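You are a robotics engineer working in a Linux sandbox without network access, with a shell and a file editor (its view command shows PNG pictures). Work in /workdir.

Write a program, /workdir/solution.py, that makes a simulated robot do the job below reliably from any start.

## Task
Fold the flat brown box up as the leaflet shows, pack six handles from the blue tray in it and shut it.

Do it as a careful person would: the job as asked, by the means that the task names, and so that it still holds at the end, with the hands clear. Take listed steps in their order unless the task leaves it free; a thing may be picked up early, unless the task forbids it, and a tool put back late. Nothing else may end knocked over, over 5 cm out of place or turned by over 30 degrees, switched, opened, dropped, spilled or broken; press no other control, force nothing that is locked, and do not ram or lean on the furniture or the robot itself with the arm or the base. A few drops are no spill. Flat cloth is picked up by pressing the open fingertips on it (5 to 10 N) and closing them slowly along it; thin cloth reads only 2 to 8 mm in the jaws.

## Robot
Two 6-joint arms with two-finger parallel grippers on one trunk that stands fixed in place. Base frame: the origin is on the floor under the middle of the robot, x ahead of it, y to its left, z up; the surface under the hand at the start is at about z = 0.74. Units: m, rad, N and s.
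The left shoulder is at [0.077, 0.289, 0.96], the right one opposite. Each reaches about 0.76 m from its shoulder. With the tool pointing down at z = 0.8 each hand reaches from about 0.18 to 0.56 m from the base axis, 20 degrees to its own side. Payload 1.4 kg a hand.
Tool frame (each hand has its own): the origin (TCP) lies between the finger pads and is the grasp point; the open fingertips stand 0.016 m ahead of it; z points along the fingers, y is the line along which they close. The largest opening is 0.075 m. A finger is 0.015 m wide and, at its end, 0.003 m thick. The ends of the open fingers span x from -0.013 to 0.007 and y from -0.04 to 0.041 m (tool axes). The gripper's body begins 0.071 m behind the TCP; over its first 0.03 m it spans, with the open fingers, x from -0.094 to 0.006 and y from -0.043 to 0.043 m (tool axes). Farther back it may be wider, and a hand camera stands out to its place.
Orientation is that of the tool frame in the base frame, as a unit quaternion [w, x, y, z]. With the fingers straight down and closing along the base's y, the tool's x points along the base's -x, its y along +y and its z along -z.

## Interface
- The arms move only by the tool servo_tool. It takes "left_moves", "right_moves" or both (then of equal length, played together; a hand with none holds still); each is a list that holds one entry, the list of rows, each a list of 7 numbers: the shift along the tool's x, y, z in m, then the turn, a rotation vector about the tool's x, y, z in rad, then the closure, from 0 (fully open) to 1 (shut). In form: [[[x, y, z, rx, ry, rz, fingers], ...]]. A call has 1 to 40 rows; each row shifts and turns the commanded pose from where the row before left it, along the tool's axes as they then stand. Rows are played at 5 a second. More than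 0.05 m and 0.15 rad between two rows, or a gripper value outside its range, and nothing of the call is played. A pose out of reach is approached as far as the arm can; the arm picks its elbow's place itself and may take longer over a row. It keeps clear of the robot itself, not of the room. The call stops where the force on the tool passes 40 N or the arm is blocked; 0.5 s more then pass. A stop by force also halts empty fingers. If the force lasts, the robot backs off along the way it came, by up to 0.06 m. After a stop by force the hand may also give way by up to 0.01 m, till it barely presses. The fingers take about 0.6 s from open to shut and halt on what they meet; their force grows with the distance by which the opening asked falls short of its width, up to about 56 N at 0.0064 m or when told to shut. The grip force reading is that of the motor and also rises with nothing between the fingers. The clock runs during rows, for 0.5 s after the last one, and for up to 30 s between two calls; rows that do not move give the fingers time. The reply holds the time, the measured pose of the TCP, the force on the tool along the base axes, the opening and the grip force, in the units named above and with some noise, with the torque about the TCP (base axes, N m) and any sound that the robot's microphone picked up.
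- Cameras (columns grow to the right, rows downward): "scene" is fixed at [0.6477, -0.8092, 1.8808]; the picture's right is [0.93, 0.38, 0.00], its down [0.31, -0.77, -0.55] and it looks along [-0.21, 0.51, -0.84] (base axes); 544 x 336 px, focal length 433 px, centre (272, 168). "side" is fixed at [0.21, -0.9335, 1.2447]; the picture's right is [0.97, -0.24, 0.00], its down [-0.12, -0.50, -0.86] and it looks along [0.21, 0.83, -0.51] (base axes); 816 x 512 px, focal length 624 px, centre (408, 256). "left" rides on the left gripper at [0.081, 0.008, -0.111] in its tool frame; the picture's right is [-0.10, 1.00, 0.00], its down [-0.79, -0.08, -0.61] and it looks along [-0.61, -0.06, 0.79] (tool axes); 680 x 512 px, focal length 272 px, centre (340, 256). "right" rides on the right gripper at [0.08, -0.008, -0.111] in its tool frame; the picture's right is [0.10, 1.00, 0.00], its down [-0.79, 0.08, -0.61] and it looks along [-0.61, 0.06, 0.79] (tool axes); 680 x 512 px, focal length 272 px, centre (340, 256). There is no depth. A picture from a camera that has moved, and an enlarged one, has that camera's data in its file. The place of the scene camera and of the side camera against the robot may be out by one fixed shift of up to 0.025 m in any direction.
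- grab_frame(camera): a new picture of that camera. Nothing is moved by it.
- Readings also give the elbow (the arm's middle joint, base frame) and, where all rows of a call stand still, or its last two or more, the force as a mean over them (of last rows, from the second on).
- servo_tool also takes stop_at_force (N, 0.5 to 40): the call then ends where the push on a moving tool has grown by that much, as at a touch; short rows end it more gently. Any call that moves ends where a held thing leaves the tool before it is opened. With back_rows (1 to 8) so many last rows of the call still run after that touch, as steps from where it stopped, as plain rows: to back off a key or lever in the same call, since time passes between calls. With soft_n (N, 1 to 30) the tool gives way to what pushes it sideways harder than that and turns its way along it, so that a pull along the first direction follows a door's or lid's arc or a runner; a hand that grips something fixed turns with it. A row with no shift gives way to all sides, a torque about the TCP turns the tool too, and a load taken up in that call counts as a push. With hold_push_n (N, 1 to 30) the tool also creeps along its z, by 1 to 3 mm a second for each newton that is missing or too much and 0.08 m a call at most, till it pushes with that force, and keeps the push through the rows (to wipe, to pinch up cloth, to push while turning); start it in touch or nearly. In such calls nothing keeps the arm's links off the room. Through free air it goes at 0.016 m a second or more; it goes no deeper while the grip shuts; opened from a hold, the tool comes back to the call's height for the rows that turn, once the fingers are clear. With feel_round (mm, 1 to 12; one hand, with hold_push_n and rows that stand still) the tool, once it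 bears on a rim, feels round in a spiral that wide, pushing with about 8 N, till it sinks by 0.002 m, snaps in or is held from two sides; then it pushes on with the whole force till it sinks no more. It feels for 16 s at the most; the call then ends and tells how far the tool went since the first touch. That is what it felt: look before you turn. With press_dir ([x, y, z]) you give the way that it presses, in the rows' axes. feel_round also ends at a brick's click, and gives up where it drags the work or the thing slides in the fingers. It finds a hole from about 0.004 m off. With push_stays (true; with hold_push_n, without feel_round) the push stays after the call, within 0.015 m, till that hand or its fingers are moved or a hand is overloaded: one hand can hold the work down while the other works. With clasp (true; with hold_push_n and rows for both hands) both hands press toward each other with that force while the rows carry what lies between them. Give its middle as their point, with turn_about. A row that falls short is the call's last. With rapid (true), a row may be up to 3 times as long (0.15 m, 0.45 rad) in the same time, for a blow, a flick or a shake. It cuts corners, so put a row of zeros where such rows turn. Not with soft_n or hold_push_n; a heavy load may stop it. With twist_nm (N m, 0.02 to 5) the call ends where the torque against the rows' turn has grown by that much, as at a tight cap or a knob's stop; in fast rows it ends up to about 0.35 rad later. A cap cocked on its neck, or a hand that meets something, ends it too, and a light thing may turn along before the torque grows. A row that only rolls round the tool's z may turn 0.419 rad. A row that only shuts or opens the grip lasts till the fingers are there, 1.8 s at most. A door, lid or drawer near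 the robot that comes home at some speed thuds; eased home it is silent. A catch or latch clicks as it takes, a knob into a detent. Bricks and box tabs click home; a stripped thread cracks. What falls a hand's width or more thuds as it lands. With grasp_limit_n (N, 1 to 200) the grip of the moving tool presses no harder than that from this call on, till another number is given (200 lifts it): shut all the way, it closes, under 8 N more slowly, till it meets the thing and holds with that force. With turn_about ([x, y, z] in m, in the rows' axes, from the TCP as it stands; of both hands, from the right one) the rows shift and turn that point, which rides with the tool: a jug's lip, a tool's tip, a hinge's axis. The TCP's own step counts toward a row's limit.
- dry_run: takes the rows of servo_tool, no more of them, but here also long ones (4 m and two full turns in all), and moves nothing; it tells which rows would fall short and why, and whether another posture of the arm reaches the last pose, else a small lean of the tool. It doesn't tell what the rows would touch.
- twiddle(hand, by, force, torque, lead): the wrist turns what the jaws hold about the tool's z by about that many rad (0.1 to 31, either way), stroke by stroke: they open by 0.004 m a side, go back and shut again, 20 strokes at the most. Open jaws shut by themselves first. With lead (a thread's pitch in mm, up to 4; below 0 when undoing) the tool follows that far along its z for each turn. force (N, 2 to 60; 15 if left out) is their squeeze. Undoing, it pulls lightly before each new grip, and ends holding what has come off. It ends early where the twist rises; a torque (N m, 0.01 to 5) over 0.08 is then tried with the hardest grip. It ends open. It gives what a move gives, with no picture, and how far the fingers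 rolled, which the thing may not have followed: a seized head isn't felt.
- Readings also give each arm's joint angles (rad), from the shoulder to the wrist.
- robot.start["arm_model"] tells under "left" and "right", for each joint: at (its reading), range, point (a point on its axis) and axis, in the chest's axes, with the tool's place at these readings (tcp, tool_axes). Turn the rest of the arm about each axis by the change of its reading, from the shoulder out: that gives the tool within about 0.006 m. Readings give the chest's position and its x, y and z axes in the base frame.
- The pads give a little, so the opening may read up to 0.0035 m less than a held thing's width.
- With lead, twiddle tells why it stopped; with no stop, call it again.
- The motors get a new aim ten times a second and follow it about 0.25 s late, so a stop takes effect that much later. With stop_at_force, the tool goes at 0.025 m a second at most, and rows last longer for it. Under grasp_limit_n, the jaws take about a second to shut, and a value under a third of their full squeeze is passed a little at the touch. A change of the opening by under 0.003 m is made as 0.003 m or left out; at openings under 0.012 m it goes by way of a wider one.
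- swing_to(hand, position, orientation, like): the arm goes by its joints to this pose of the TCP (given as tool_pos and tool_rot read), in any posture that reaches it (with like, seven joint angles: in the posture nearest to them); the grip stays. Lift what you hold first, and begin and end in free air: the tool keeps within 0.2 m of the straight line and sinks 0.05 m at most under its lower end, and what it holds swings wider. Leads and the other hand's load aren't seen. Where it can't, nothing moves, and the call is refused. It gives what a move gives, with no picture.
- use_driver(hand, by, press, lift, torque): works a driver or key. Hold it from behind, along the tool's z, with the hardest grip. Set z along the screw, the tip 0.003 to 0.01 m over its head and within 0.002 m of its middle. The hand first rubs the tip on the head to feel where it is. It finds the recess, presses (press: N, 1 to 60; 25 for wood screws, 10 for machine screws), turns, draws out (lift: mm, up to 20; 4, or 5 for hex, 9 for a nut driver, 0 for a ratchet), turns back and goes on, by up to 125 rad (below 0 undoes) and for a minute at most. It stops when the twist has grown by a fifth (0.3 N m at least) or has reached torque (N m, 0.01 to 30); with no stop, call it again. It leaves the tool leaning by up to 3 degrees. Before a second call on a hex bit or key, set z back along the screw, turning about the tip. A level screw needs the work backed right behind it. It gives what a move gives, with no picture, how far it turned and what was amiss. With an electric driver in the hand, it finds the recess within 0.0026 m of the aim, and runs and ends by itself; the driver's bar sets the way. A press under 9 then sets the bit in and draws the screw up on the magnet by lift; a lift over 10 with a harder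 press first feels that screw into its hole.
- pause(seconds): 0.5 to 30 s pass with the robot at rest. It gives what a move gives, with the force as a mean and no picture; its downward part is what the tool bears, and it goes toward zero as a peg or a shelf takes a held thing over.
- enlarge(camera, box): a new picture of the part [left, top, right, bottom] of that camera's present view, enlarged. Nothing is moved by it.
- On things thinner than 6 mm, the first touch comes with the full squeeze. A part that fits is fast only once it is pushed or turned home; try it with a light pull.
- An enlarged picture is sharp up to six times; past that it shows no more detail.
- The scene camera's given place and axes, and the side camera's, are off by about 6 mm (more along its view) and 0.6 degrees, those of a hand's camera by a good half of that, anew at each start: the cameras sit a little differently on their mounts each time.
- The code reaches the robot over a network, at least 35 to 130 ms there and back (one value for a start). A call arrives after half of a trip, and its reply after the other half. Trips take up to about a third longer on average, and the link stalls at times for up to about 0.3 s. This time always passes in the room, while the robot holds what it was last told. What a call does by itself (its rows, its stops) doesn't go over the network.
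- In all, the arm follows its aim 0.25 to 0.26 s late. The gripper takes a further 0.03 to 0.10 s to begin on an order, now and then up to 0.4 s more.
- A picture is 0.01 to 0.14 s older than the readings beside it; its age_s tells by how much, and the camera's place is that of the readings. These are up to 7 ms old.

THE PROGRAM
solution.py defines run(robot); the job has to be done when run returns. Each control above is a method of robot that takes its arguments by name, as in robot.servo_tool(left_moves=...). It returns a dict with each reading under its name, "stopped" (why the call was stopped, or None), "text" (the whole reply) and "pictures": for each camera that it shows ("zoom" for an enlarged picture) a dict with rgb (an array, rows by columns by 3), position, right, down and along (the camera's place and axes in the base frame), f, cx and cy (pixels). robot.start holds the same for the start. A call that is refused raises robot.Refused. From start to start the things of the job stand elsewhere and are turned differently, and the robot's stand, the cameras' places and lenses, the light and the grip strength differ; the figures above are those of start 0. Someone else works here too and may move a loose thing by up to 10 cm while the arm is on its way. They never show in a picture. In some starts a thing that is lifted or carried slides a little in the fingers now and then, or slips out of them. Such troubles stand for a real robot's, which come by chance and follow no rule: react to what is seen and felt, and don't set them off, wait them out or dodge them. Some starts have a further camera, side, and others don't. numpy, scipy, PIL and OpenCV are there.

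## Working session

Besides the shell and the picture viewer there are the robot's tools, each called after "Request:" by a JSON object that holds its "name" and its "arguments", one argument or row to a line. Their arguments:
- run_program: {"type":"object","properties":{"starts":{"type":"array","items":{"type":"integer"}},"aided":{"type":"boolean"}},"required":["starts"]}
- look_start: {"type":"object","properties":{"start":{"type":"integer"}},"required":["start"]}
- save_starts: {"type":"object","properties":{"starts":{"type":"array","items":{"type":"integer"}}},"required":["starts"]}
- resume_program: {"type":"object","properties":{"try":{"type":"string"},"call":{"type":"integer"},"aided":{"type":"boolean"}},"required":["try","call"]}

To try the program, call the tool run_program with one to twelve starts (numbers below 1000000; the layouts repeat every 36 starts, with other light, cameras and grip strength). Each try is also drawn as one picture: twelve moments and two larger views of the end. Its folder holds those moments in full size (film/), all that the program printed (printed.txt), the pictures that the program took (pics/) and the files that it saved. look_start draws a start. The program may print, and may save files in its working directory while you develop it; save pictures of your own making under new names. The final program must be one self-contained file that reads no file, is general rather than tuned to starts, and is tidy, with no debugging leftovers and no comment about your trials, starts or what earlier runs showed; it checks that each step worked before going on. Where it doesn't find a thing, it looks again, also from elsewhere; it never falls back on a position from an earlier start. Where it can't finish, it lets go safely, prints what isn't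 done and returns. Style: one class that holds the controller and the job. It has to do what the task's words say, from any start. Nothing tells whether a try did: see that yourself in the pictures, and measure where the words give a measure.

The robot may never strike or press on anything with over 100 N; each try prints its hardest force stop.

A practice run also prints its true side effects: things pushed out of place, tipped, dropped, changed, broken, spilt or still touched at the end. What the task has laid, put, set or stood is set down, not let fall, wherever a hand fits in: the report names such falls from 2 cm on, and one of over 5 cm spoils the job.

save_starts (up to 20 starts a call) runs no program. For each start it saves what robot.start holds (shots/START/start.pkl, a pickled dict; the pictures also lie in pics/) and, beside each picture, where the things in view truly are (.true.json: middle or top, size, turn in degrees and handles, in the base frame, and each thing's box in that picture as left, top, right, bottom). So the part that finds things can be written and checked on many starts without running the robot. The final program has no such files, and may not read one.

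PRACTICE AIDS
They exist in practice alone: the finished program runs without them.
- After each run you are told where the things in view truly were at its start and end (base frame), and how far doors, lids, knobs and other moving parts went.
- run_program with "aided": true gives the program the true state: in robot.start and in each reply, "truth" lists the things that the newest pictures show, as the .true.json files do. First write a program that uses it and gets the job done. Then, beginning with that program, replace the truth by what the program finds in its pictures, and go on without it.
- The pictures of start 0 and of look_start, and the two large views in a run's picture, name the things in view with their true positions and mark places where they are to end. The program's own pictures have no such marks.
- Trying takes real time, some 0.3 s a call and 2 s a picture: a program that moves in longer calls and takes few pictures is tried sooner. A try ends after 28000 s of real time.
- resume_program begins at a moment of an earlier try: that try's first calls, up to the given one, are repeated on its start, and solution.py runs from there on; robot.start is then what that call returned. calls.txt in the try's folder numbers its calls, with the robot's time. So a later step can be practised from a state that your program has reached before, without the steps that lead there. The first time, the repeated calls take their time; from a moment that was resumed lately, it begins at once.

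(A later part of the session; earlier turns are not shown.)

```bash
cd /workdir; ls; ls dev; wc -l dev/*.py; cat dev/lib.py
```

```text
__pycache__
dev
pics
runs
shots
solution.py
start0
b.sh
cal.py
e1.py
e2.py
e3.py
e4.py
e5.py
e6.py
e7.py
e8.py
e9.py
ex.py
f1.py
f2.py
f3.py
f4.py
last.sh
layouts.json
lib.py
mont.py
off.py
prim.py
reach.py
rig.py
tru.py
trueB.pkl
util.py
vis.py
vis0.py
   15 dev/cal.py
   19 dev/e1.py
   24 dev/e2.py
   25 dev/e3.py
   25 dev/e4.py
   26 dev/e5.py
   36 dev/e6.py
   20 dev/e7.py
    8 dev/e8.py
   10 dev/e9.py
   60 dev/ex.py
   21 dev/f1.py
   21 dev/f2.py
    7 dev/f3.py
   18 dev/f4.py
  160 dev/lib.py
   11 dev/mont.py
   11 dev/off.py
   77 dev/prim.py
   28 dev/reach.py
   54 dev/rig.py
   16 dev/tru.py
   22 dev/util.py
  265 dev/vis.py
   39 dev/vis0.py
 1018 total
import numpy as np, time, os, json, pickle
from scipy.spatial.transform import Rotation as Rot
np.set_printoptions(precision=4, suppress=True, linewidth=160)
A = np.array
_log = open('log.txt', 'w') if __name__ != 'lib' else None
_print = print
def print(*a):
    if _log: _print(*a, file=_log, flush=True)
    else: _print(*a)
def unit(v):
    v = A(v, float); return v / np.linalg.norm(v)
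def rot(v): return Rot.from_rotvec(v).as_matrix()
def rvec(R): return Rot.from_matrix(R).as_rotvec()
def Rz(a): return rot([0, 0, a])
def quat2R(q): return Rot.from_quat([q[1], q[2], q[3], q[0]]).as_matrix()
def R2quat(R):
    x, y, z, w = Rot.from_matrix(R).as_quat(); return [w, x, y, z]
def pose(p, R=None):
    T = np.eye(4); T[:3, 3] = p
    if R is not None: T[:3, :3] = R
    return T
inv = np.linalg.inv
DOWN = np.diag([-1., 1., -1.])
rad = np.radians; deg = np.degrees
def frame(z, x=None, y=None):
    z = unit(z)
    if x is not None:
        x = unit(A(x, float) - np.dot(x, z) * z); y = np.cross(z, x)
    else:
        y = unit(A(y, float) - np.dot(y, z) * z); x = np.cross(y, z)
    return np.c_[x, y, z]
def ik(side, T):
    """joint angles (geometric) and margins"""
    s = 1 if side == 'left' else -1
    x, z = T[:3, 0], T[:3, 2]
    W = T[:3, 3] - 0.1665 * z - 0.044 * x - A([0.06, 0.3 * s, 0.96])
    az = np.arctan2(W[1], W[0])
    e = A([np.cos(az), np.sin(az), 0]); n = A([-e[1], e[0], 0])
    q5 = np.arcsin(np.clip(z @ n, -1, 1))
    ph = np.arctan2(z @ e, z[2]) % (2 * np.pi)
    l = np.sin(ph) * e + np.cos(ph) * A([0, 0, 1.])
    P = W - 0.074 * l
    r, h = P @ e - 0.02, P[2]
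    d = np.hypot(r, h)
    L1, L2 = 0.264, 0.2523
    c = np.clip((d * d - L1 * L1 - L2 * L2) / (2 * L1 * L2), -1, 1)
    b = np.arccos(c)
    q2 = np.arctan2(r, h) - np.arctan2(L2 * np.sin(b), L1 + L2 * np.cos(b))
    q3 = b + 0.2405
    q4 = ph - q2 - q3
    x0 = np.cross(n, l)
    q6 = np.arctan2(np.cross(x0, x) @ z, x0 @ x)
    b0 = A([0.06, 0.3 * s, 0.96]); S = b0 + 0.02 * e; El = S + L1 * (np.sin(q2) * e + np.cos(q2) * A([0, 0, 1.]))
    pts = [b0, S, El, P + b0, W + b0, W + b0]; axes = [A([0, 0, 1.]), n, n, n, -x0, z]
    J = A([np.r_[np.cross(a, T[:3, 3] - p), a] for p, a in zip(pts, axes)]).T
    return dict(q=A([az, q2, q3, q4, q5, q6]), reach=L1 + L2 - d, J=J, pts=A(pts))
KP = A([80, 80, 80, 10, 10, 10.])
def loaded(side, T, F, at=(0, 0, 0.016)):
    """command that makes the tip at T push with F"""
    k = ik(side, T); J = k['J']; w = np.r_[F, np.cross(T[:3, :3] @ at, F)]
    dq = J.T @ w / KP
    for j in range(5, -1, -1):
        R = rot(J[3:, j] * dq[j]); p = k['pts'][j]
        T = pose(p - R @ p, R) @ T
    return T
def feasible(side, T, m=0.1):
    k = ik(side, T); q = k['q']
    return k['reach'] > 0.012 and abs(q[3]) < 1.536 - m and abs(q[4]) < 1.536 - m and abs(q[5]) < 2.059 - m and q[2] < 3.05 - m
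class Dev:
    def __init__(s, robot):
        s.r = robot; s.last = robot.start
        if 'left_tool_pos' not in s.last: s.last = robot.pause(seconds=0.5)
        s.cmd = {h: s.meas(h) for h in ('left', 'right')}
        s.g = {h: float(np.clip(1 - s.last[h + '_finger_gap'] / 0.075, 0, 1)) for h in ('left', 'right')}
        for h in s.g:
            if s.g[h] > 0.9: s.g[h] = 1.0
        s.things = {}; s.note(robot.start); s.n = 0; s.hist = []
    def note(s, r):
        if 'left_tool_pos' in r: s.last = r
        for t in r.get('truth', []) or []:
            s.things[t['name'].replace('flat brown box', 'B').strip()] = t
        s.lasttruth = r.get('truth', [])
        return r
    def meas(s, h): return pose(s.last[h + '_tool_pos'], quat2R(s.last[h + '_tool_rot']))
    def force(s, h): return A(s.last.get(h + '_mean force', s.last[h + '_wrist_force']))
    def angles(s):
        return {t['name'][15:]: t['now'] for t in s.lasttruth if abs(t.get('now', 0)) > 0.5}
    def box(s):
        b = s.things['B']
        return pose([b['centre'][0], b['centre'][1], 0.74], Rz(rad(b['yaw'] - 180)))
    def interp(s, T0, T1, step, astep, n=None):
        w = rvec(T0[:3, :3].T @ T1[:3, :3]); d = T1[:3, 3] - T0[:3, 3]
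        n = n or max(1, int(np.ceil(max(np.linalg.norm(d) / step, np.linalg.norm(w) / astep))))
        return [pose(T0[:3, 3] + d * k / n, T0[:3, :3] @ rot(w * k / n)) for k in range(1, n + 1)]
    def play(s, paths, **kw):
        """paths: {hand: [(T, g)]}"""
        n = max(len(p) for p in paths.values())
        for i in range(0, n, 40):
            args = {}
            for h, p in paths.items():
                p = p + [p[-1]] * (n - len(p)); rows = []
                for T, g in p[i:i + 40]:
                    D = inv(s.cmd[h]) @ T
                    if g is not None: s.g[h] = g
                    rows.append([float(v) for v in (*D[:3, 3], *rvec(D[:3, :3]), s.g[h])]); s.cmd[h] = T
                args[h + '_moves'] = [rows]
            r = s.note(s.r.servo_tool(**args, **kw))
            s.hist.append(({h: s.cmd[h].copy() for h in s.cmd}, {k: v for k, v in r.items() if k not in ('truth', 'text')}))
            odd = [l for l in r['text'].split('\n') if not l.startswith(('left_','right_','clock','chest')) and 'joints allow' not in l and 'stops so far' not in l]
            if odd: print('NOTE', odd)
            if r['stopped'] or any('short' in l for l in odd):
                for h in paths: s.cmd[h] = s.meas(h)
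                break
        return r
    def go(s, h, *Ts, g=None, step=0.03, astep=0.14, hold=0, **kw):
        p = []; T0 = s.cmd[h]
        for T in Ts:
            p += s.interp(T0, T, step, astep); T0 = T
        p += [T0] * hold
        return s.play({h: [(T, g) for T in p]}, **kw)
    def grip(s, h, g, **kw): return s.play({h: [(s.cmd[h], g)]}, **kw)
    def pic(s, cam, box=None):
        r = s.note(s.r.enlarge(camera=cam, box=[int(b) for b in box]) if box is not None else s.r.grab_frame(camera=cam))
        return r['pictures']['zoom' if box is not None else cam]
    def zoom(s, cam, P, size):
        c = s.cams[cam] if hasattr(s, 'cams') else None
        if c is None:
            s.cams = {k: s.r.start.get('pictures', {}).get(k) or s.pic(k) for k in ('side', 'scene')}; c = s.cams[cam]
        u, v = project(c, A([P]))[0]; w = size * c['f'] / ((A(P) - c['position']) @ c['along']) / 2
        H, W = c['rgb'].shape[:2]; hh = w * H / W
        u = np.clip(u, w, W - w); v = np.clip(v, hh, H - hh)
        return s.pic(cam, [u - w, v - hh, u + w, v + hh])
    def show(s, h, tag=''):
        M = s.meas(h); C = s.cmd[h]
        print(tag, h, 't=%.1f' % s.last['clock'], 'p', M[:3, 3], 'm-c mm', np.round((M[:3, 3] - C[:3, 3]) * 1000, 1), 'deg', np.round(deg(rvec(M[:3, :3] @ C[:3, :3].T)), 1), 'F', s.force(h), 'gap', s.last[h + '_finger_gap'])
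def project(c, P):
    Q = (A(P) - c['position']) @ np.c_[c['right'], c['down'], c['along']]
    return Q[..., :2] / Q[..., 2:] * c['f'] + [c['cx'], c['cy']]
HAND = A([  # x y z r in the tool frame
 (0,0,.008,.007),(-.004,0,-.008,.011),(-.008,0,-.028,.017),(-.035,0,-.03,.014),(-.012,0,-.05,.025),(-.045,0,-.05,.022),(-.078,0,-.052,.017),
 (-.012,.025,-.075,.02),(-.012,-.025,-.075,.02),(-.045,.025,-.075,.02),(-.045,-.025,-.075,.02),(-.078,.025,-.078,.02),(-.078,-.025,-.078,.02),
 (-.044,0,-.11,.034),(-.044,0,-.145,.034),(-.044,0,-.178,.034),(.02,0,-.118,.01),(.05,0,-.115,.01),(.08,0,-.111,.02)])
def spheres(side, T, k=None):
    k = k or ik(side, T); _, S, E, P, W, _ = k['pts']; ax = k['J'][3:, 4]
    out = [np.c_[HAND[:, :3] @ T[:3, :3].T + T[:3, 3], HAND[:, 3]]]
    l = unit(W - P); f = unit(P - E); up = np.cross(f, k['J'][3:, 3])
    out.append([[*(W + 0.05 * ax), .035], [*(P + 0.045 * ax + 0.02 * l), .03], [*P, .04]])
    out.append([[*(E + (P - E) * t + up * 0.058 * (1 - t)), .035] for t in np.linspace(0, .85, 6)])
    out.append([[*(S + (E - S) * t), .042] for t in np.linspace(0.4, 1, 4)])
    return np.vstack(out)
def clearance(a, b):
    D = np.linalg.norm(a[:, None, :3] - b[None, :, :3], axis=2) - a[:, None, 3] - b[None, :, 3]
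    return D.min(), np.unravel_index(D.argmin(), D.shape)
def fk(side, q):
    az,q2,q3,q4,q5,q6 = q
    e = A([np.cos(az), np.sin(az), 0]); n = A([-e[1], e[0], 0]); dirn = lambda a: np.sin(a)*e + np.cos(a)*A([0,0,1.])
    l = dirn(q2+q3+q4)
    W = A([0.06, 0.3 if side=='left' else -0.3, 0.96]) + 0.02*e + 0.264*dirn(q2) + 0.2523*dirn(q2+q3-0.2405) + 0.074*l
    z = np.cos(q5)*l + np.sin(q5)*n; x = rot(z*q6) @ np.cross(n, l)
    return pose(W + 0.1665*z + 0.044*x, np.c_[x, np.cross(z,x), z])
```

```bash
cd /workdir; cat dev/vis.py; cat dev/rig.py; cat dev/prim.py; cat dev/tru.py
```

```text
import cv2
from scipy.ndimage import map_coordinates
TABLE = 0.74
CARD = 0.0028
UP = A([0, 0, 1.0])


def blank_panels():
    """The panels of the blank: parent, a point of the crease, the way out from it, outline (mm)."""
    both = lambda half: half + [(-u, v) for u, v in half[::-1]]
    table = {
        'base': (None, (0, 0), 0, both([(86.5, -76.5), (86.5, 76.5)])),
        'front': ('base', (0, 76.5), 90, both([(88, 76.5), (88, 124.7)])),
        'rim': ('front', (0, 124.7), 90, both([(83.3, 124.7), (83, 131.5)])),
        'inner': ('rim', (0, 131.5), 90, both([(83, 131.5), (80.3, 176.5)])),
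        'back': ('base', (0, -76.5), -90, both([(86.5, -124.7), (86.5, -76.5)])),
        'lid': ('back', (0, -124.7), -90, both([(82, -267), (82, -124.7)])),
        'flap': ('lid', (0, -267), -90, both([(64.7, -305), (77, -267)])),
    }
    for name, k in (('far', 1), ('near', -1)):
        flip = lambda points: [(k * u, v) for u, v in points][::k]
        table[name + ' side'] = ('base', (k * 86.5, 0), 90 - 90 * k,
                                 flip([(86.5, -73.1), (134.4, -73.1), (134.4, 73.1), (86.5, 73.1)]))
        table[name + ' front ear'] = (name + ' side', (k * 110, 73.1), 90,
                                      flip([(89.5, 73.1), (132, 73.1), (132, 113), (122, 132), (89.5, 132)]))
        table[name + ' back ear'] = (name + ' side', (k * 110, -73.1), -90,
                                     flip([(89.5, -127), (122, -127), (132, -107), (132, -73.1), (89.5, -73.1)]))
        table[name + ' wing'] = ('lid', (k * 82, -200), 90 - 90 * k,
                                 flip([(82, -258), (121.3, -243), (121.3, -173), (113, -156), (105, -143),
                                       (95, -133), (82, -127.5)]))
    panels = {}
    for name, (parent, point, way, outline) in table.items():
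        corners = np.c_[A(outline) / 1000, np.full(len(outline), CARD / 2)]
        panels[name] = dict(parent=parent, point=A([point[0] / 1000, point[1] / 1000, CARD / 2]), way=rad(way),
                            axis=np.cross(Rz(rad(way))[:, 0], UP), corners=corners,
                            chain=(panels[parent]['chain'] + [name]) if parent else [])
    return panels


PANELS = blank_panels()
NAMES = list(PANELS)
HINGES = NAMES[1:]


def edge_samples(step=0.005):
    """Points along every panel's outline and along the slots: place, direction, panel, kind."""
    rows = []
    for k, (name, panel) in enumerate(PANELS.items()):
        creases = [p for n, p in PANELS.items() if p['parent'] and name in (n, p['parent'])]
        lines = [(a, b, None) for a, b in zip(panel['corners'], np.roll(panel['corners'], -1, 0))]
        if name == 'base':
            lines += [(A([u, 0.0698, CARD]), A([u + 0.034, 0.0698, CARD]), SLOT) for u in (-0.064, 0.030)]
        for a, b, kind in lines:
            length = np.linalg.norm(b - a)
            folded = any(max(np.linalg.norm(np.cross(q - p['point'], p['axis'])) for q in (a, b)) < 0.001
                         for p in creases)
            count = int(length / step)
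            for t in (np.arange(count) + 0.5) / max(count, 1):
                point = a + (b - a) * t
                if name == 'inner' and point[1] > 0.176 and 0.03 < abs(point[0]) < 0.064:
                    point = point + [0, 0.0025, 0]
                rows.append([*point, *(b - a) / length, k, kind or (CREASE if folded else CUT)])
    rows = A(rows)
    return rows[:, :3], rows[:, 3:6], rows[:, 6].astype(int), rows[:, 7].astype(int)


CREASE, CUT, SLOT = range(3)
EDGE_POINT, EDGE_WAY, EDGE_PANEL, EDGE_KIND = edge_samples()


def move(T, points):
    return A(points) @ T[:3, :3].T + T[:3, 3]


def turn_about(point, vector):
    R = rot(vector)
    return pose(point - R @ point, R)


def panel_poses(B, angles):
    """For each panel, the map from the flat blank to where it is now."""
    poses = {'base': B}
    for name in HINGES:
        panel = PANELS[name]
        poses[name] = poses[panel['parent']] @ turn_about(panel['point'], panel['axis'] * rad(angles[name]))
    return poses


def card_hits(poses, eye, points):
    """For each panel, how far along the ray from eye to each point it is met (1 is at the point)."""
    hits = np.full((len(NAMES), len(points)), np.inf)
    for k, name in enumerate(NAMES):
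        back = inv(poses[name])
        origin = move(back, eye)
        rays = move(back, points) - origin
        t = (CARD / 2 - origin[2]) / np.where(abs(rays[:, 2]) < 1e-9, 1e-9, rays[:, 2])
        flat = origin[:2] + rays[:, :2] * t[:, None]
        corners = PANELS[name]['corners'][:, :2]
        sides = np.roll(corners, -1, 0) - corners
        inward = np.c_[-sides[:, 1], sides[:, 0]]
        inside = (flat @ inward.T >= np.sum(corners * inward, 1)).all(1) & (t > 0)
        hits[k, inside] = t[inside]
    return hits


def prepare(picture):
    """Adds the colour planes that the searches use."""
    rgb = cv2.GaussianBlur(picture['rgb'].astype(np.float32), (0, 0), 0.8)
    red, green, blue = rgb[..., 0], rgb[..., 1], rgb[..., 2]
    brown = (red - blue > 0.2 * red + 3) & (green > blue)
    return dict(picture, hue=(green - (red + blue) / 2) / np.maximum(red - blue, 8), light=np.log(rgb.mean(2) + 6),
                brown=brown, other=cv2.dilate((~brown).astype(np.uint8), np.ones((5, 5), np.uint8)))


def pixels(view, C, points):
    local = (A(points) - C[:3, 3]) @ C[:3, :3]
    return local[..., :2] / np.maximum(local[..., 2:], 1e-3) * view['f'] + [view['cx'], view['cy']]


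def sample(plane, uv, order=1, outside=None):
    extra = dict(mode='nearest') if outside is None else dict(mode='constant', cval=outside)
    return map_coordinates(plane, [uv[..., 1] - 0.5, uv[..., 0] - 0.5], order=order, **extra)


def visible_edges(view, C, B, angles, only=None):
    """The card's edges that this camera should see: outlines against the table, and cut edges before card."""
    poses = panel_poses(B, angles)
    index = np.arange(len(EDGE_KIND)) if only is None else np.flatnonzero(np.isin(EDGE_PANEL, only))
    T = A([poses[name] for name in NAMES])[EDGE_PANEL[index]]
    point = np.einsum('nij,nj->ni', T[:, :3, :3], EDGE_POINT[index]) + T[:, :3, 3]
    way, normal = np.einsum('nij,nj->ni', T[:, :3, :3], EDGE_WAY[index]), T[:, :3, 2]
    eye = C[:3, 3]
    ray = point - eye
    across = np.cross(way, ray)
    across /= np.linalg.norm(across, axis=1, keepdims=True)
    across *= np.sign(np.sum(across * np.cross(way, normal), 1) + 1e-12)[:, None]
    rim = point + normal * (CARD / 2 * np.sign(np.sum(normal * across, 1)))[:, None]
    distance = np.linalg.norm(ray, axis=1)
    hidden = card_hits(poses, eye, point)
    hidden[EDGE_PANEL[index], np.arange(len(index))] = np.inf
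    seen = (hidden.min(0) > 1 - 0.004 / distance) & (ray @ C[:3, 2] > 0.04)
    beyond = np.minimum(*[card_hits(poses, eye, rim + across * gap).min(0) for gap in (0.0012, 0.004)])
    kind = EDGE_KIND[index]
    outline = np.isinf(beyond) & (kind != SLOT)
    before_card = (kind == SLOT) | ((kind == CUT) & np.isfinite(beyond) & ((beyond - 1) * distance > 0.008))
    point = np.where(outline[:, None], rim, point)
    uv = pixels(view, C, point)
    along = pixels(view, C, point + way * 1e-4) - uv
    scale = np.linalg.norm(along, axis=1) / 1e-4
    along /= scale[:, None] * 1e-4 + 1e-12
    out = np.c_[-along[:, 1], along[:, 0]]
    out *= np.sign(np.sum(out * (pixels(view, C, point + across * 1e-4) - uv), 1))[:, None]
    keep = seen & (outline | before_card) & (sample(view['other'], uv, 0, 1) == 0)
    found = dict(point=point, uv=uv, along=along, out=out, outline=outline, panel=EDGE_PANEL[index],
                 worth=np.clip(scale * 0.005 / 5, 0, 1))
    return {key: value[keep] for key, value in found.items()}, poses


def edge_response(view, edges, reach):
    """How much like the expected edge the picture looks across each one; 1 is a clear edge."""
    offsets = np.arange(-reach - 4, reach + 4.01, 0.5)
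    line = edges['uv'][:, None] + offsets[None, :, None] * edges['out'][:, None]
    band = line[None] + A([-2.0, 0, 2.0])[:, None, None, None] * edges['along'][None, :, None]
    hue, light = sample(view['hue'], band).mean(0), sample(view['light'], band).mean(0)
    run = lambda plane, kernel: cv2.filter2D(plane, -1, A([kernel], np.float32), borderType=cv2.BORDER_REPLICATE)
    step = run(hue, np.r_[np.ones(4), 0, -np.ones(4)] / 4) / 0.05
    dark = np.minimum(run(light, np.r_[np.ones(4) / 4, np.zeros(2), -np.ones(5) / 5, np.zeros(6)]),
                      run(light, np.r_[np.zeros(6), -np.ones(5) / 5, np.zeros(2), np.ones(4) / 4])) / 0.10
    shade = abs(run(light, np.r_[np.ones(4), 0, -np.ones(4)] / 4)) / 0.25
    response = np.where(edges['outline'][:, None], step, np.maximum(dark, np.minimum(shade, 0.9)))
    response[sample(view['other'], line, 0, 1) > 0] = 0
    return offsets[8:-8], response[:, 8:-8]


def edge_score(view, C, B, angles, only=None, reach=2):
    """Evidence for a state of the box: edges found where it puts them count for it, missing ones against."""
    edges, _ = visible_edges(view, C, B, angles, only)
    if not len(edges['uv']):
        return 0.0
    offsets, response = edge_response(view, edges, reach)
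    best = (np.clip(response, 0, 1) * (1 - 0.3 * (offsets / reach) ** 2)).max(1)
    return float(np.sum((best - 0.45) * edges['worth']))


def place_pose(place):
    return pose([place[0], place[1], TABLE], Rz(place[2]))


def fit_box(view, tool, mount, place, angles, free, spread, reaches=(24, 16, 10, 6, 4, 3, 3)):
    """Fits the arm's joint errors, the box's place and the free hinges to one picture of a hand's camera."""
    prior = np.r_[np.zeros(6), place, rad([angles[name] for name in free])]
    x, angles = prior.copy(), dict(angles)
    for reach in reaches:
        hand = pose(tool[:3, 3] + x[:3], rot(x[3:6]) @ tool[:3, :3])
        C, B = hand @ mount, place_pose(x[6:9])
        edges, poses = visible_edges(view, C, B, angles)
        if len(edges['uv']) < 10:
            return None
        offsets, response = edge_response(view, edges, reach)
        rows = np.arange(len(response))
        j = np.clip((np.minimum(response, 1.0) + 0.1 * response - 0.2 * abs(offsets) / reach).argmax(1), 1, len(offsets) - 2)
        for _ in range(3):
            j = np.clip(j + (response[rows, j + 1] > response[rows, j]) - (response[rows, j - 1] > response[rows, j]),
                        1, len(offsets) - 2)
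        a, b, c = response[rows, j - 1], response[rows, j], response[rows, j + 1]
        miss = offsets[j] + np.clip(0.25 * (a - c) / np.minimum(a - 2 * b + c, -1e-6), -0.5, 0.5)
        P = edges['point']
        pull = np.stack([np.sum((pixels(view, C, P + e) - edges['uv']) * edges['out'], 1) / 1e-5
                         for e in np.eye(3) * 1e-5], 1)
        motions = list(-np.eye(3)) + [-np.cross(axis, P - hand[:3, 3]) for axis in np.eye(3)]
        motions += [A([1.0, 0, 0]), A([0, 1.0, 0]), np.cross(UP, P - B[:3, 3])]
        for name in free:
            moved = np.isin(edges['panel'], [k for k, n in enumerate(NAMES) if name in PANELS[n]['chain']])
            T = poses[name]
            motions.append(np.cross(T[:3, :3] @ PANELS[name]['axis'], P - move(T, PANELS[name]['point'])) * moved[:, None])
        J = np.stack([np.sum(pull * motion, 1) for motion in motions], 1)
        trust = (b > 0.5) * edges['worth'] * np.where(edges['outline'], 1, 0.3) / max(1.5, reach / 2) ** 2
        change = np.zeros(len(x))
        for _ in range(5):
            weight = trust / (1 + ((miss - J @ change) / max(0.8, reach / 4)) ** 2)
            information = J.T @ (J * weight[:, None]) + np.diag(spread ** -2.0)
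            change = np.linalg.solve(information, J.T @ (weight * miss) + (prior - x) / spread ** 2)
        x += change
        angles.update(zip(free, deg(x[9:])))
    good = (b > 0.5) & (abs(miss - J @ change) < 1.5)
    return dict(tool=pose(tool[:3, 3] + x[:3], rot(x[3:6]) @ tool[:3, :3]), place=x[6:9], angles=angles, good=float(np.sum(good * edges['worth'])),
                share=float(np.sum(good * edges['worth']) / np.sum(edges['worth'])), cover=inv(information),
                edges=edges, ok=good)


FINGER = A([[6.3, 23.3, -60], [6.3, 23.4, -50], [6.3, 15.6, -31], [6.3, 7.5, -12], [6.3, 2.6, 15.3], [6.3, 0, 15.3],
            [-5.7, 0, 15.3], [-23.4, 0, -8], [-42.9, 0, -38]]) / 1000


def fit_mount(view, mount, gap):
    """Corrects the camera's place on the hand by the outline of the open fingers."""
    points, ways = [], []
    for k in (1, -1):
        corners = (FINGER + [0, gap / 2, 0]) * [1, k, 1]
        for a, b, count in zip(corners, corners[1:], (1, 5, 5, 8, 2, 4, 6, 6)):
            points += [a + (b - a) * t for t in (np.arange(count) + 0.5) / count]
            ways += [unit(b - a) * k] * count
    points, ways = A(points), A(ways)
    light = cv2.GaussianBlur(view['rgb'].max(2).astype(np.float32), (0, 0), 0.6)
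    shifted = lambda x: pose(mount[:3, 3] + x[:3], mount[:3, :3] @ rot(x[3:]))
    spread, x = np.r_[[0.003] * 3, [0.0045] * 3], np.zeros(6)
    for reach in (20, 14, 10, 6, 4, 3, 3):
        uv = pixels(view, shifted(x), points)
        along = pixels(view, shifted(x), points + ways * 1e-4) - uv
        out = np.c_[-along[:, 1], along[:, 0]] / np.linalg.norm(along, axis=1, keepdims=True)
        offsets = np.arange(-reach, reach + 0.01, 0.25)
        across = lambda shift: sample(light, uv[:, None] + (offsets + shift)[None, :, None] * out[:, None])
        response = across(1) - across(-1)
        miss, clear = offsets[response.argmax(1)], response.max(1) > 12
        J = np.stack([np.sum((pixels(view, shifted(x + e), points) - uv) * out, 1) / 1e-5 for e in np.eye(6) * 1e-5], 1)
        change = np.zeros(6)
        for _ in range(5):
            weight = clear / 0.36 / (1 + ((miss - J @ change) / max(0.4, reach / 6)) ** 2)
            change = np.linalg.solve(J.T @ (J * weight[:, None]) + np.diag(spread ** -2.0), J.T @ (weight * miss) - x / spread ** 2)
        x += change
    return shifted(x), int(np.sum(clear & (abs(miss - J @ change) < 1)))


def camera_pose(picture):
    return pose(picture['position'], np.c_[picture['right'], picture['down'], picture['along']])
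TIP = pose([0,0,0.016])
def mm(*a): return A(a, float)/1000
def tipT(p, z=(0,0,-1), x=None, y=None): return pose(A(p,float)/1000, frame(z, x=x, y=y))
G = lambda w: float(np.clip(1-w/0.075,0,1))
class Rig(Dev):
    def __init__(s, robot):
        super().__init__(robot)
        s.cache = '/workdir/dev/cache_%s.pkl' % os.getcwd().split('start')[-1]
        s.mount, s.slack = pickle.load(open(s.cache,'rb')) if os.path.exists(s.cache) else ({}, {h: np.zeros(6) for h in s.cmd})
        s.trim = {h: np.zeros(6) for h in s.cmd}
        s.park = {h: pose([0.28,y,0.95],DOWN) for h,y in (('left',0.25),('right',-0.35))}
        s.pic('scene'); s.pic('side'); s.upd(); s.ims=[]
    def upd(s): s.B = s.box(); s.ang = true_angles(s.things)
    def q(s, h): return ik(h, s.meas(h))['q']
    def look(s, h, free=None):
        c = s.pic(h); s.upd(); v = prepare(c)
        if h not in s.mount:
            s.mount[h], n = fit_mount(v, inv(s.meas(h)) @ camera_pose(c), s.last[h+'_finger_gap']); print('mount', h, n)
        free = HINGES if free is None else free
        f = fit_box(v, h, s.q(h), s.mount[h], s.slack[h], true_place(s.things), s.ang, free, np.r_[rad([.5,.5,.5,2,2,2]), .0005,.0005,.005, rad(np.full(len(free),1.))])
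        s.slack[h] = f['slack']; s.B = place_pose(f['place']); print('look', h, 'share %.2f good %.0f'%(f['share'], f['good']), 'slack', np.round(deg(f['slack']),1))
        pickle.dump((s.mount, s.slack), open(s.cache,'wb'))
    def tip(s, h): return inv(s.B) @ fk(h, s.q(h)+s.slack[h]) @ TIP
    def C(s, h, T, F=(0,0,0), at=None):
        """command for fingertip pose T (box frame), pushing with F at point at (box frame)"""
        W = s.B @ T @ inv(TIP); k = ik(h, W); F = s.B[:3,:3] @ A(F,float)
        p = move(s.B, T[:3,3] if at is None else at)
        return fk(h, k['q'] - s.slack[h] + s.trim[h] + k['J'].T @ np.r_[F, np.cross(p - W[:3,3], F)] / KP)
    def ok(s, h, T, m=0.1): return feasible(h, s.B @ T @ inv(TIP), m)
    def st(s, h, tag=''):
        b = s.things['B']; T = s.tip(h)
        print('%-8s'%tag, h[0], 't%.0f'%s.last['clock'], 'tip', np.round(T[:3,3]*1000,1), 'z', np.round(T[:3,2],2), 'F', np.round(s.B[:3,:3].T@s.force(h)), 'gap %.1f g %.0f'%(s.last[h+'_finger_gap']*1000, s.last[h+'_grasp_force']), 'box', b['centre'], b['yaw'], b['tilt'], ' '.join('%s=%.0f'%(''.join(w[0] for w in k.split()) if ' ' in k else k,v) for k,v in true_angles(s.things).items() if abs(v)>1.5))
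    def see(s, P=(0,0,20), size=0.3, cam='side'): return s.zoom(cam, move(s.B, A(P)/1000), size)
    def qpath(s, h, T, T0=None):
        T0 = s.cmd[h] if T0 is None else T0
        q0, q1 = ik(h, T0)['q'], ik(h, T)['q']
        if not feasible(h,T,0.03): print('INFEASIBLE', h, q1, ik(h,T)['reach'])
        n = 1
        while True:
            P = [fk(h, q0+(q1-q0)*k/n) for k in range(n+1)]
            z0,z1 = T0[2,3],T[2,3]
            for k,p in enumerate(P): p[2,3] = max(p[2,3], z0+(z1-z0)*k/n)
            P[-1] = T
            if all(np.linalg.norm((inv(a)@b)[:3,3])<0.045 and np.linalg.norm(rvec((inv(a)@b)[:3,:3]))<0.145 for a,b in zip(P,P[1:])): return P[1:]
            n += 1
    def travel(s, h, T, g=None, hold=1):
        return s.go(h, *s.qpath(h,T), g=g, step=0.049, astep=0.149, hold=hold)
    def wait(s, t): s.note(s.r.pause(seconds=t))
    def err(s, h, T):
        e = deg(s.q(h) + s.slack[h] - ik(h, s.B@T@inv(TIP))['q']); print('   err', h[0], 'mm', np.round((s.tip(h)-T)[:3,3]*1000,1), 'dq', np.round(e,2))
    def clear(s):
        return round(clearance(spheres('left', s.meas('left')), spheres('right', s.meas('right')))[0]*1000)
    def dump(s): pickle.dump(s.hist, open('hist.pkl','wb'))
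def up(T, dz): return pose([0,0,dz/1000]) @ T
def ear(d, k, e, P=12, top=155, r=38, z=22):
    h='right'; sn = ('far' if k>0 else 'near')+' side'; en = ('far' if k>0 else 'near')+(' front ear' if e>0 else ' back ear')
    d.upd(); sa = d.ang[sn]; a0 = d.ang[en]
    def T(th, sa=sa, dz=0, turn=0):
        M = panel_poses(np.eye(4), dict(d.ang, **{sn: sa, en: th}))[en]
        p = move(M, mm(k*(86.5+z+dz), e*(73.1+r), 1.4))
        return pose(p, Rz(rad(turn)) @ frame(M[:3,:3]@[-k,0,0], x=M[:3,:3]@[0,k*e,0]))
    turn = 0
    while not d.ok(h, T(a0, turn=turn)) and abs(turn)<40: turn += 5*k*e
    print('turn', turn, [d.ok(h,T(a)) for a in (0,30,60,90,120,top)])
    d.travel(h, d.C(h, T(a0, dz=55, turn=turn)), g=G(.035))
    d.go(h, d.C(h, T(a0, turn=turn)), hold=1); d.err(h, T(a0, turn=turn))
    d.grip(h, 1, grasp_limit_n=40); d.st(h,'pinch')
    d.go(h, *[d.C(h, T(a, 88), [0,0,-P]) for a in np.linspace(a0+abs(turn),top,22)])
    d.wait(5); d.st(h,'held')
    d.go(h, *[d.C(h, T(a, 88), [0,0,-P]) for a in np.linspace(top,90,8)])
    d.go(h, d.C(h, T(90,88)), hold=1); d.grip(h, G(.025)); d.go(h, d.C(h, T(90,88,dz=55))); d.see((k*60,e*70,20),0.4); d.st(h,'away')

class Flap:
    def __init__(s, d, H, L, sg, names, h='right'): s.d, s.H, s.L, s.sg, s.names, s.h = d, H, L, sg, names, h
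    def P(s, a, w, roll, z=2.8):
        r = rad(roll); e = A([np.cos(r),0,np.sin(r)]); R = rot([0,-r,0]) @ frame([0,0,-1], x=[0,s.sg,0])
        return s.H @ pose((A([-a,0,z]) + e*w/2)/1000, R), move(s.H, mm(-a,0,z))
    def C(s, a, w, roll, z=2.8, F=0, Fi=0):
        T, at = s.P(a,w,roll,z); return s.d.C(s.h, T, s.H[:3,:3]@[-Fi,0,-F], at)
    def st(s, tag, see=False):
        d=s.d
        if see: d.see(s.H[:3,3]*1000+[0,0,20], 0.35)
        T = inv(s.H) @ d.tip(s.h); w = d.last[s.h+'_finger_gap']; e = T[:3,1]*np.sign(T[0,1])
        print('   inner', np.round((T[:3,3]-e*w/2)[[0,2]]*1000,1), 'outer', np.round((T[:3,3]+e*w/2)[[0,2]]*1000,1), 'roll %.0f'%deg(np.arcsin(e[2])), end='') if 0 else None
        d.st(s.h, '%-6s in %s out %s roll %.0f'%(tag, np.round((T[:3,3]-e*w/2)[[0,2]]*1000), np.round((T[:3,3]+e*w/2)[[0,2]]*1000), deg(np.arcsin(e[2]))))
    def phi(s): return sum(s.d.ang[n] for n in s.names)
    def plant(s, a, W, r0, Pz, hover):
        d,h,C = s.d,s.h,s.C
        d.travel(h, C(a,W,r0,hover), g=G(W/1000), hold=0)
        d.go(h, C(a,W,r0,8), hold=1); d.go(h, C(a,W,r0,2), C(a,W,r0,F=Pz*.3), C(a,W,r0,F=Pz), step=0.015, hold=1); s.st('press')
    def leave(s, a, W, roll, r0, Pz, hover):
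        d,h,C = s.d,s.h,s.C
        d.go(h, C(a,W,roll,F=Pz*.5), g=G(W/1000), hold=1); d.go(h, C(a,W,roll,8), C(a,W,r0,hover), hold=1); d.look(h); s.st('off')
    def cycle(s, a, roll, hold, N=13, Pz=28, Fi=2):
        d,h,L,C = s.d,s.h,s.L,s.C; f0=rad(s.phi()); r0=-3.5; w0=a+L*np.cos(f0); W=min(75,w0+9); z0=L*np.sin(f0)
        s.plant(a,W,r0,Pz,z0+15)
        d.go(h, C(a,w0,r0,F=Pz,Fi=Fi), g=G((w0-4)/1000), hold=2, grasp_limit_n=N); s.st('shut')
        w1 = d.last[h+'_finger_gap']*1000; path=[]
        for r in np.linspace(r0,roll,int(roll/5)+2)[1:]:
            w = a*np.cos(rad(r))+np.sqrt(L*L-(z0+a*np.sin(rad(r-r0)))**2)+w1-w0
            path.append((C(a,w,r,F=Pz,Fi=Fi), G((w-4)/1000)))
        d.play({h: path+[path[-1]]*int(hold*5)}); s.st('rolled', True)
        s.leave(a,W,roll,r0,Pz,50)
    def squeeze(s, a, r0, roll, top, hold=4, N=30, Pz=28):
        d,h,L,C = s.d,s.h,s.L,s.C; f0=rad(s.phi())
        s.plant(a,75,r0,Pz,L*np.sin(f0)+10)
        def width(f, r):
            f, r = rad(f), rad(r)
            return a*np.cos(r)+L*np.cos(f-r)+1.4 if f-r<=np.pi/2 else (a*np.sin(f)+2.8)/np.sin(f-r)
        path=[]; f0=deg(f0)
        for t in np.linspace(0,1,16):
            r=r0+(roll-r0)*min(1,t*1.6); w=min(75,width(f0+(top-f0)*t,r)); path.append((C(a,w,r,F=Pz,Fi=2), G(w/1000)))
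        d.play({h: path[:8]}, grasp_limit_n=N); s.st('half', True)
        d.play({h: path[8:]+[path[-1]]*int(hold*5)}); s.st('over', True)
        s.leave(a,75,roll*.7,r0,Pz,60)
    def fold(s):
        d=s.d; d.travel(s.h, s.C(16,75,0,50), g=0); d.look(s.h)
        s.cycle(17,25,0.4)
        for i in range(3):
            if s.phi()>30: break
            s.cycle(20,35,2.5)
        s.squeeze(70-s.L*np.cos(rad(s.phi())),0,35,122)
        s.squeeze(min(55,(69-s.L*np.cos(rad(s.phi()-12)))/np.cos(rad(12))),12,33,145)
def drag(d, goal, P=8, at=(0,0)):
    h='right'; d.upd(); B0=d.B.copy(); T=tipT([at[0],at[1],2.8], x=[-1,0,0]); p0=true_place(d.things)
    d.travel(h, d.C(h, up(T,70)), g=0); d.go(h, d.C(h, up(T,8)), hold=1); d.go(h, d.C(h,T,[0,0,-P]), hold=1); d.st(h,'press')
    held = d.tip(h); path=[]; way = unit(np.r_[A(goal[:2])-p0[:2],0]); n=int(np.linalg.norm(A(goal[:2])-p0[:2])/0.012)+2
    for t in np.linspace(0,1,n):
        d.B = place_pose(p0+(A(goal)-p0)*t); path.append(d.C(h,T,d.B[:3,:3].T@(way*0.3*P+[0,0,-P])))
    d.go(h,*path,hold=1); d.see(); d.st(h,'dragged'); E = d.B@d.tip(h)@inv(held); print('by tip', E[:2,3], deg(np.arctan2(E[1,0],E[0,0])))
    d.upd(); T=d.tip(h); d.go(h, d.C(h,T), d.C(h,up(T,60))); d.see(); d.st(h,'off'); d.upd()
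TN = {'front wall':'front','wall top':'rim','inner wall':'inner','back wall':'back','lid':'lid','lid flap':'flap','left side':'far side','right side':'near side','left front ear':'far front ear','right front ear':'near front ear','left back ear':'far back ear','right back ear':'near back ear','left lid wing':'far wing','right lid wing':'near wing'}
def true_angles(things):
    a = {n:0.0 for n in HINGES}
    for k,n in TN.items():
        if 'B '+k in things: a[n]=things['B '+k]['now']
    return a
def true_place(things):
    b=things['B']; return A([b['centre'][0],b['centre'][1],rad(b['yaw']%360-180)])
def overlay(view, fit, scale=1):
    im=view['rgb'].copy(); e=fit['edges']
    for uv,o,ok in zip(e['uv'],e['outline'],fit['ok']): cv2.circle(im,(int(uv[0]*16-8),int(uv[1]*16-8)),18,((0,255,0) if o else (0,255,255)) if ok else ((255,0,0) if o else (255,0,255)),-1,cv2.LINE_AA,4)
    return im
def tile(ims, cols, path='/tmp/m.png'):
    from PIL import Image
    ims=[cv2.resize(i,(680,512)) for i in ims]; ims+= [ims[0]*0]*(-len(ims)%cols)
    Image.fromarray(np.vstack([np.hstack(ims[i:i+cols]) for i in range(0,len(ims),cols)])).save(path)
```

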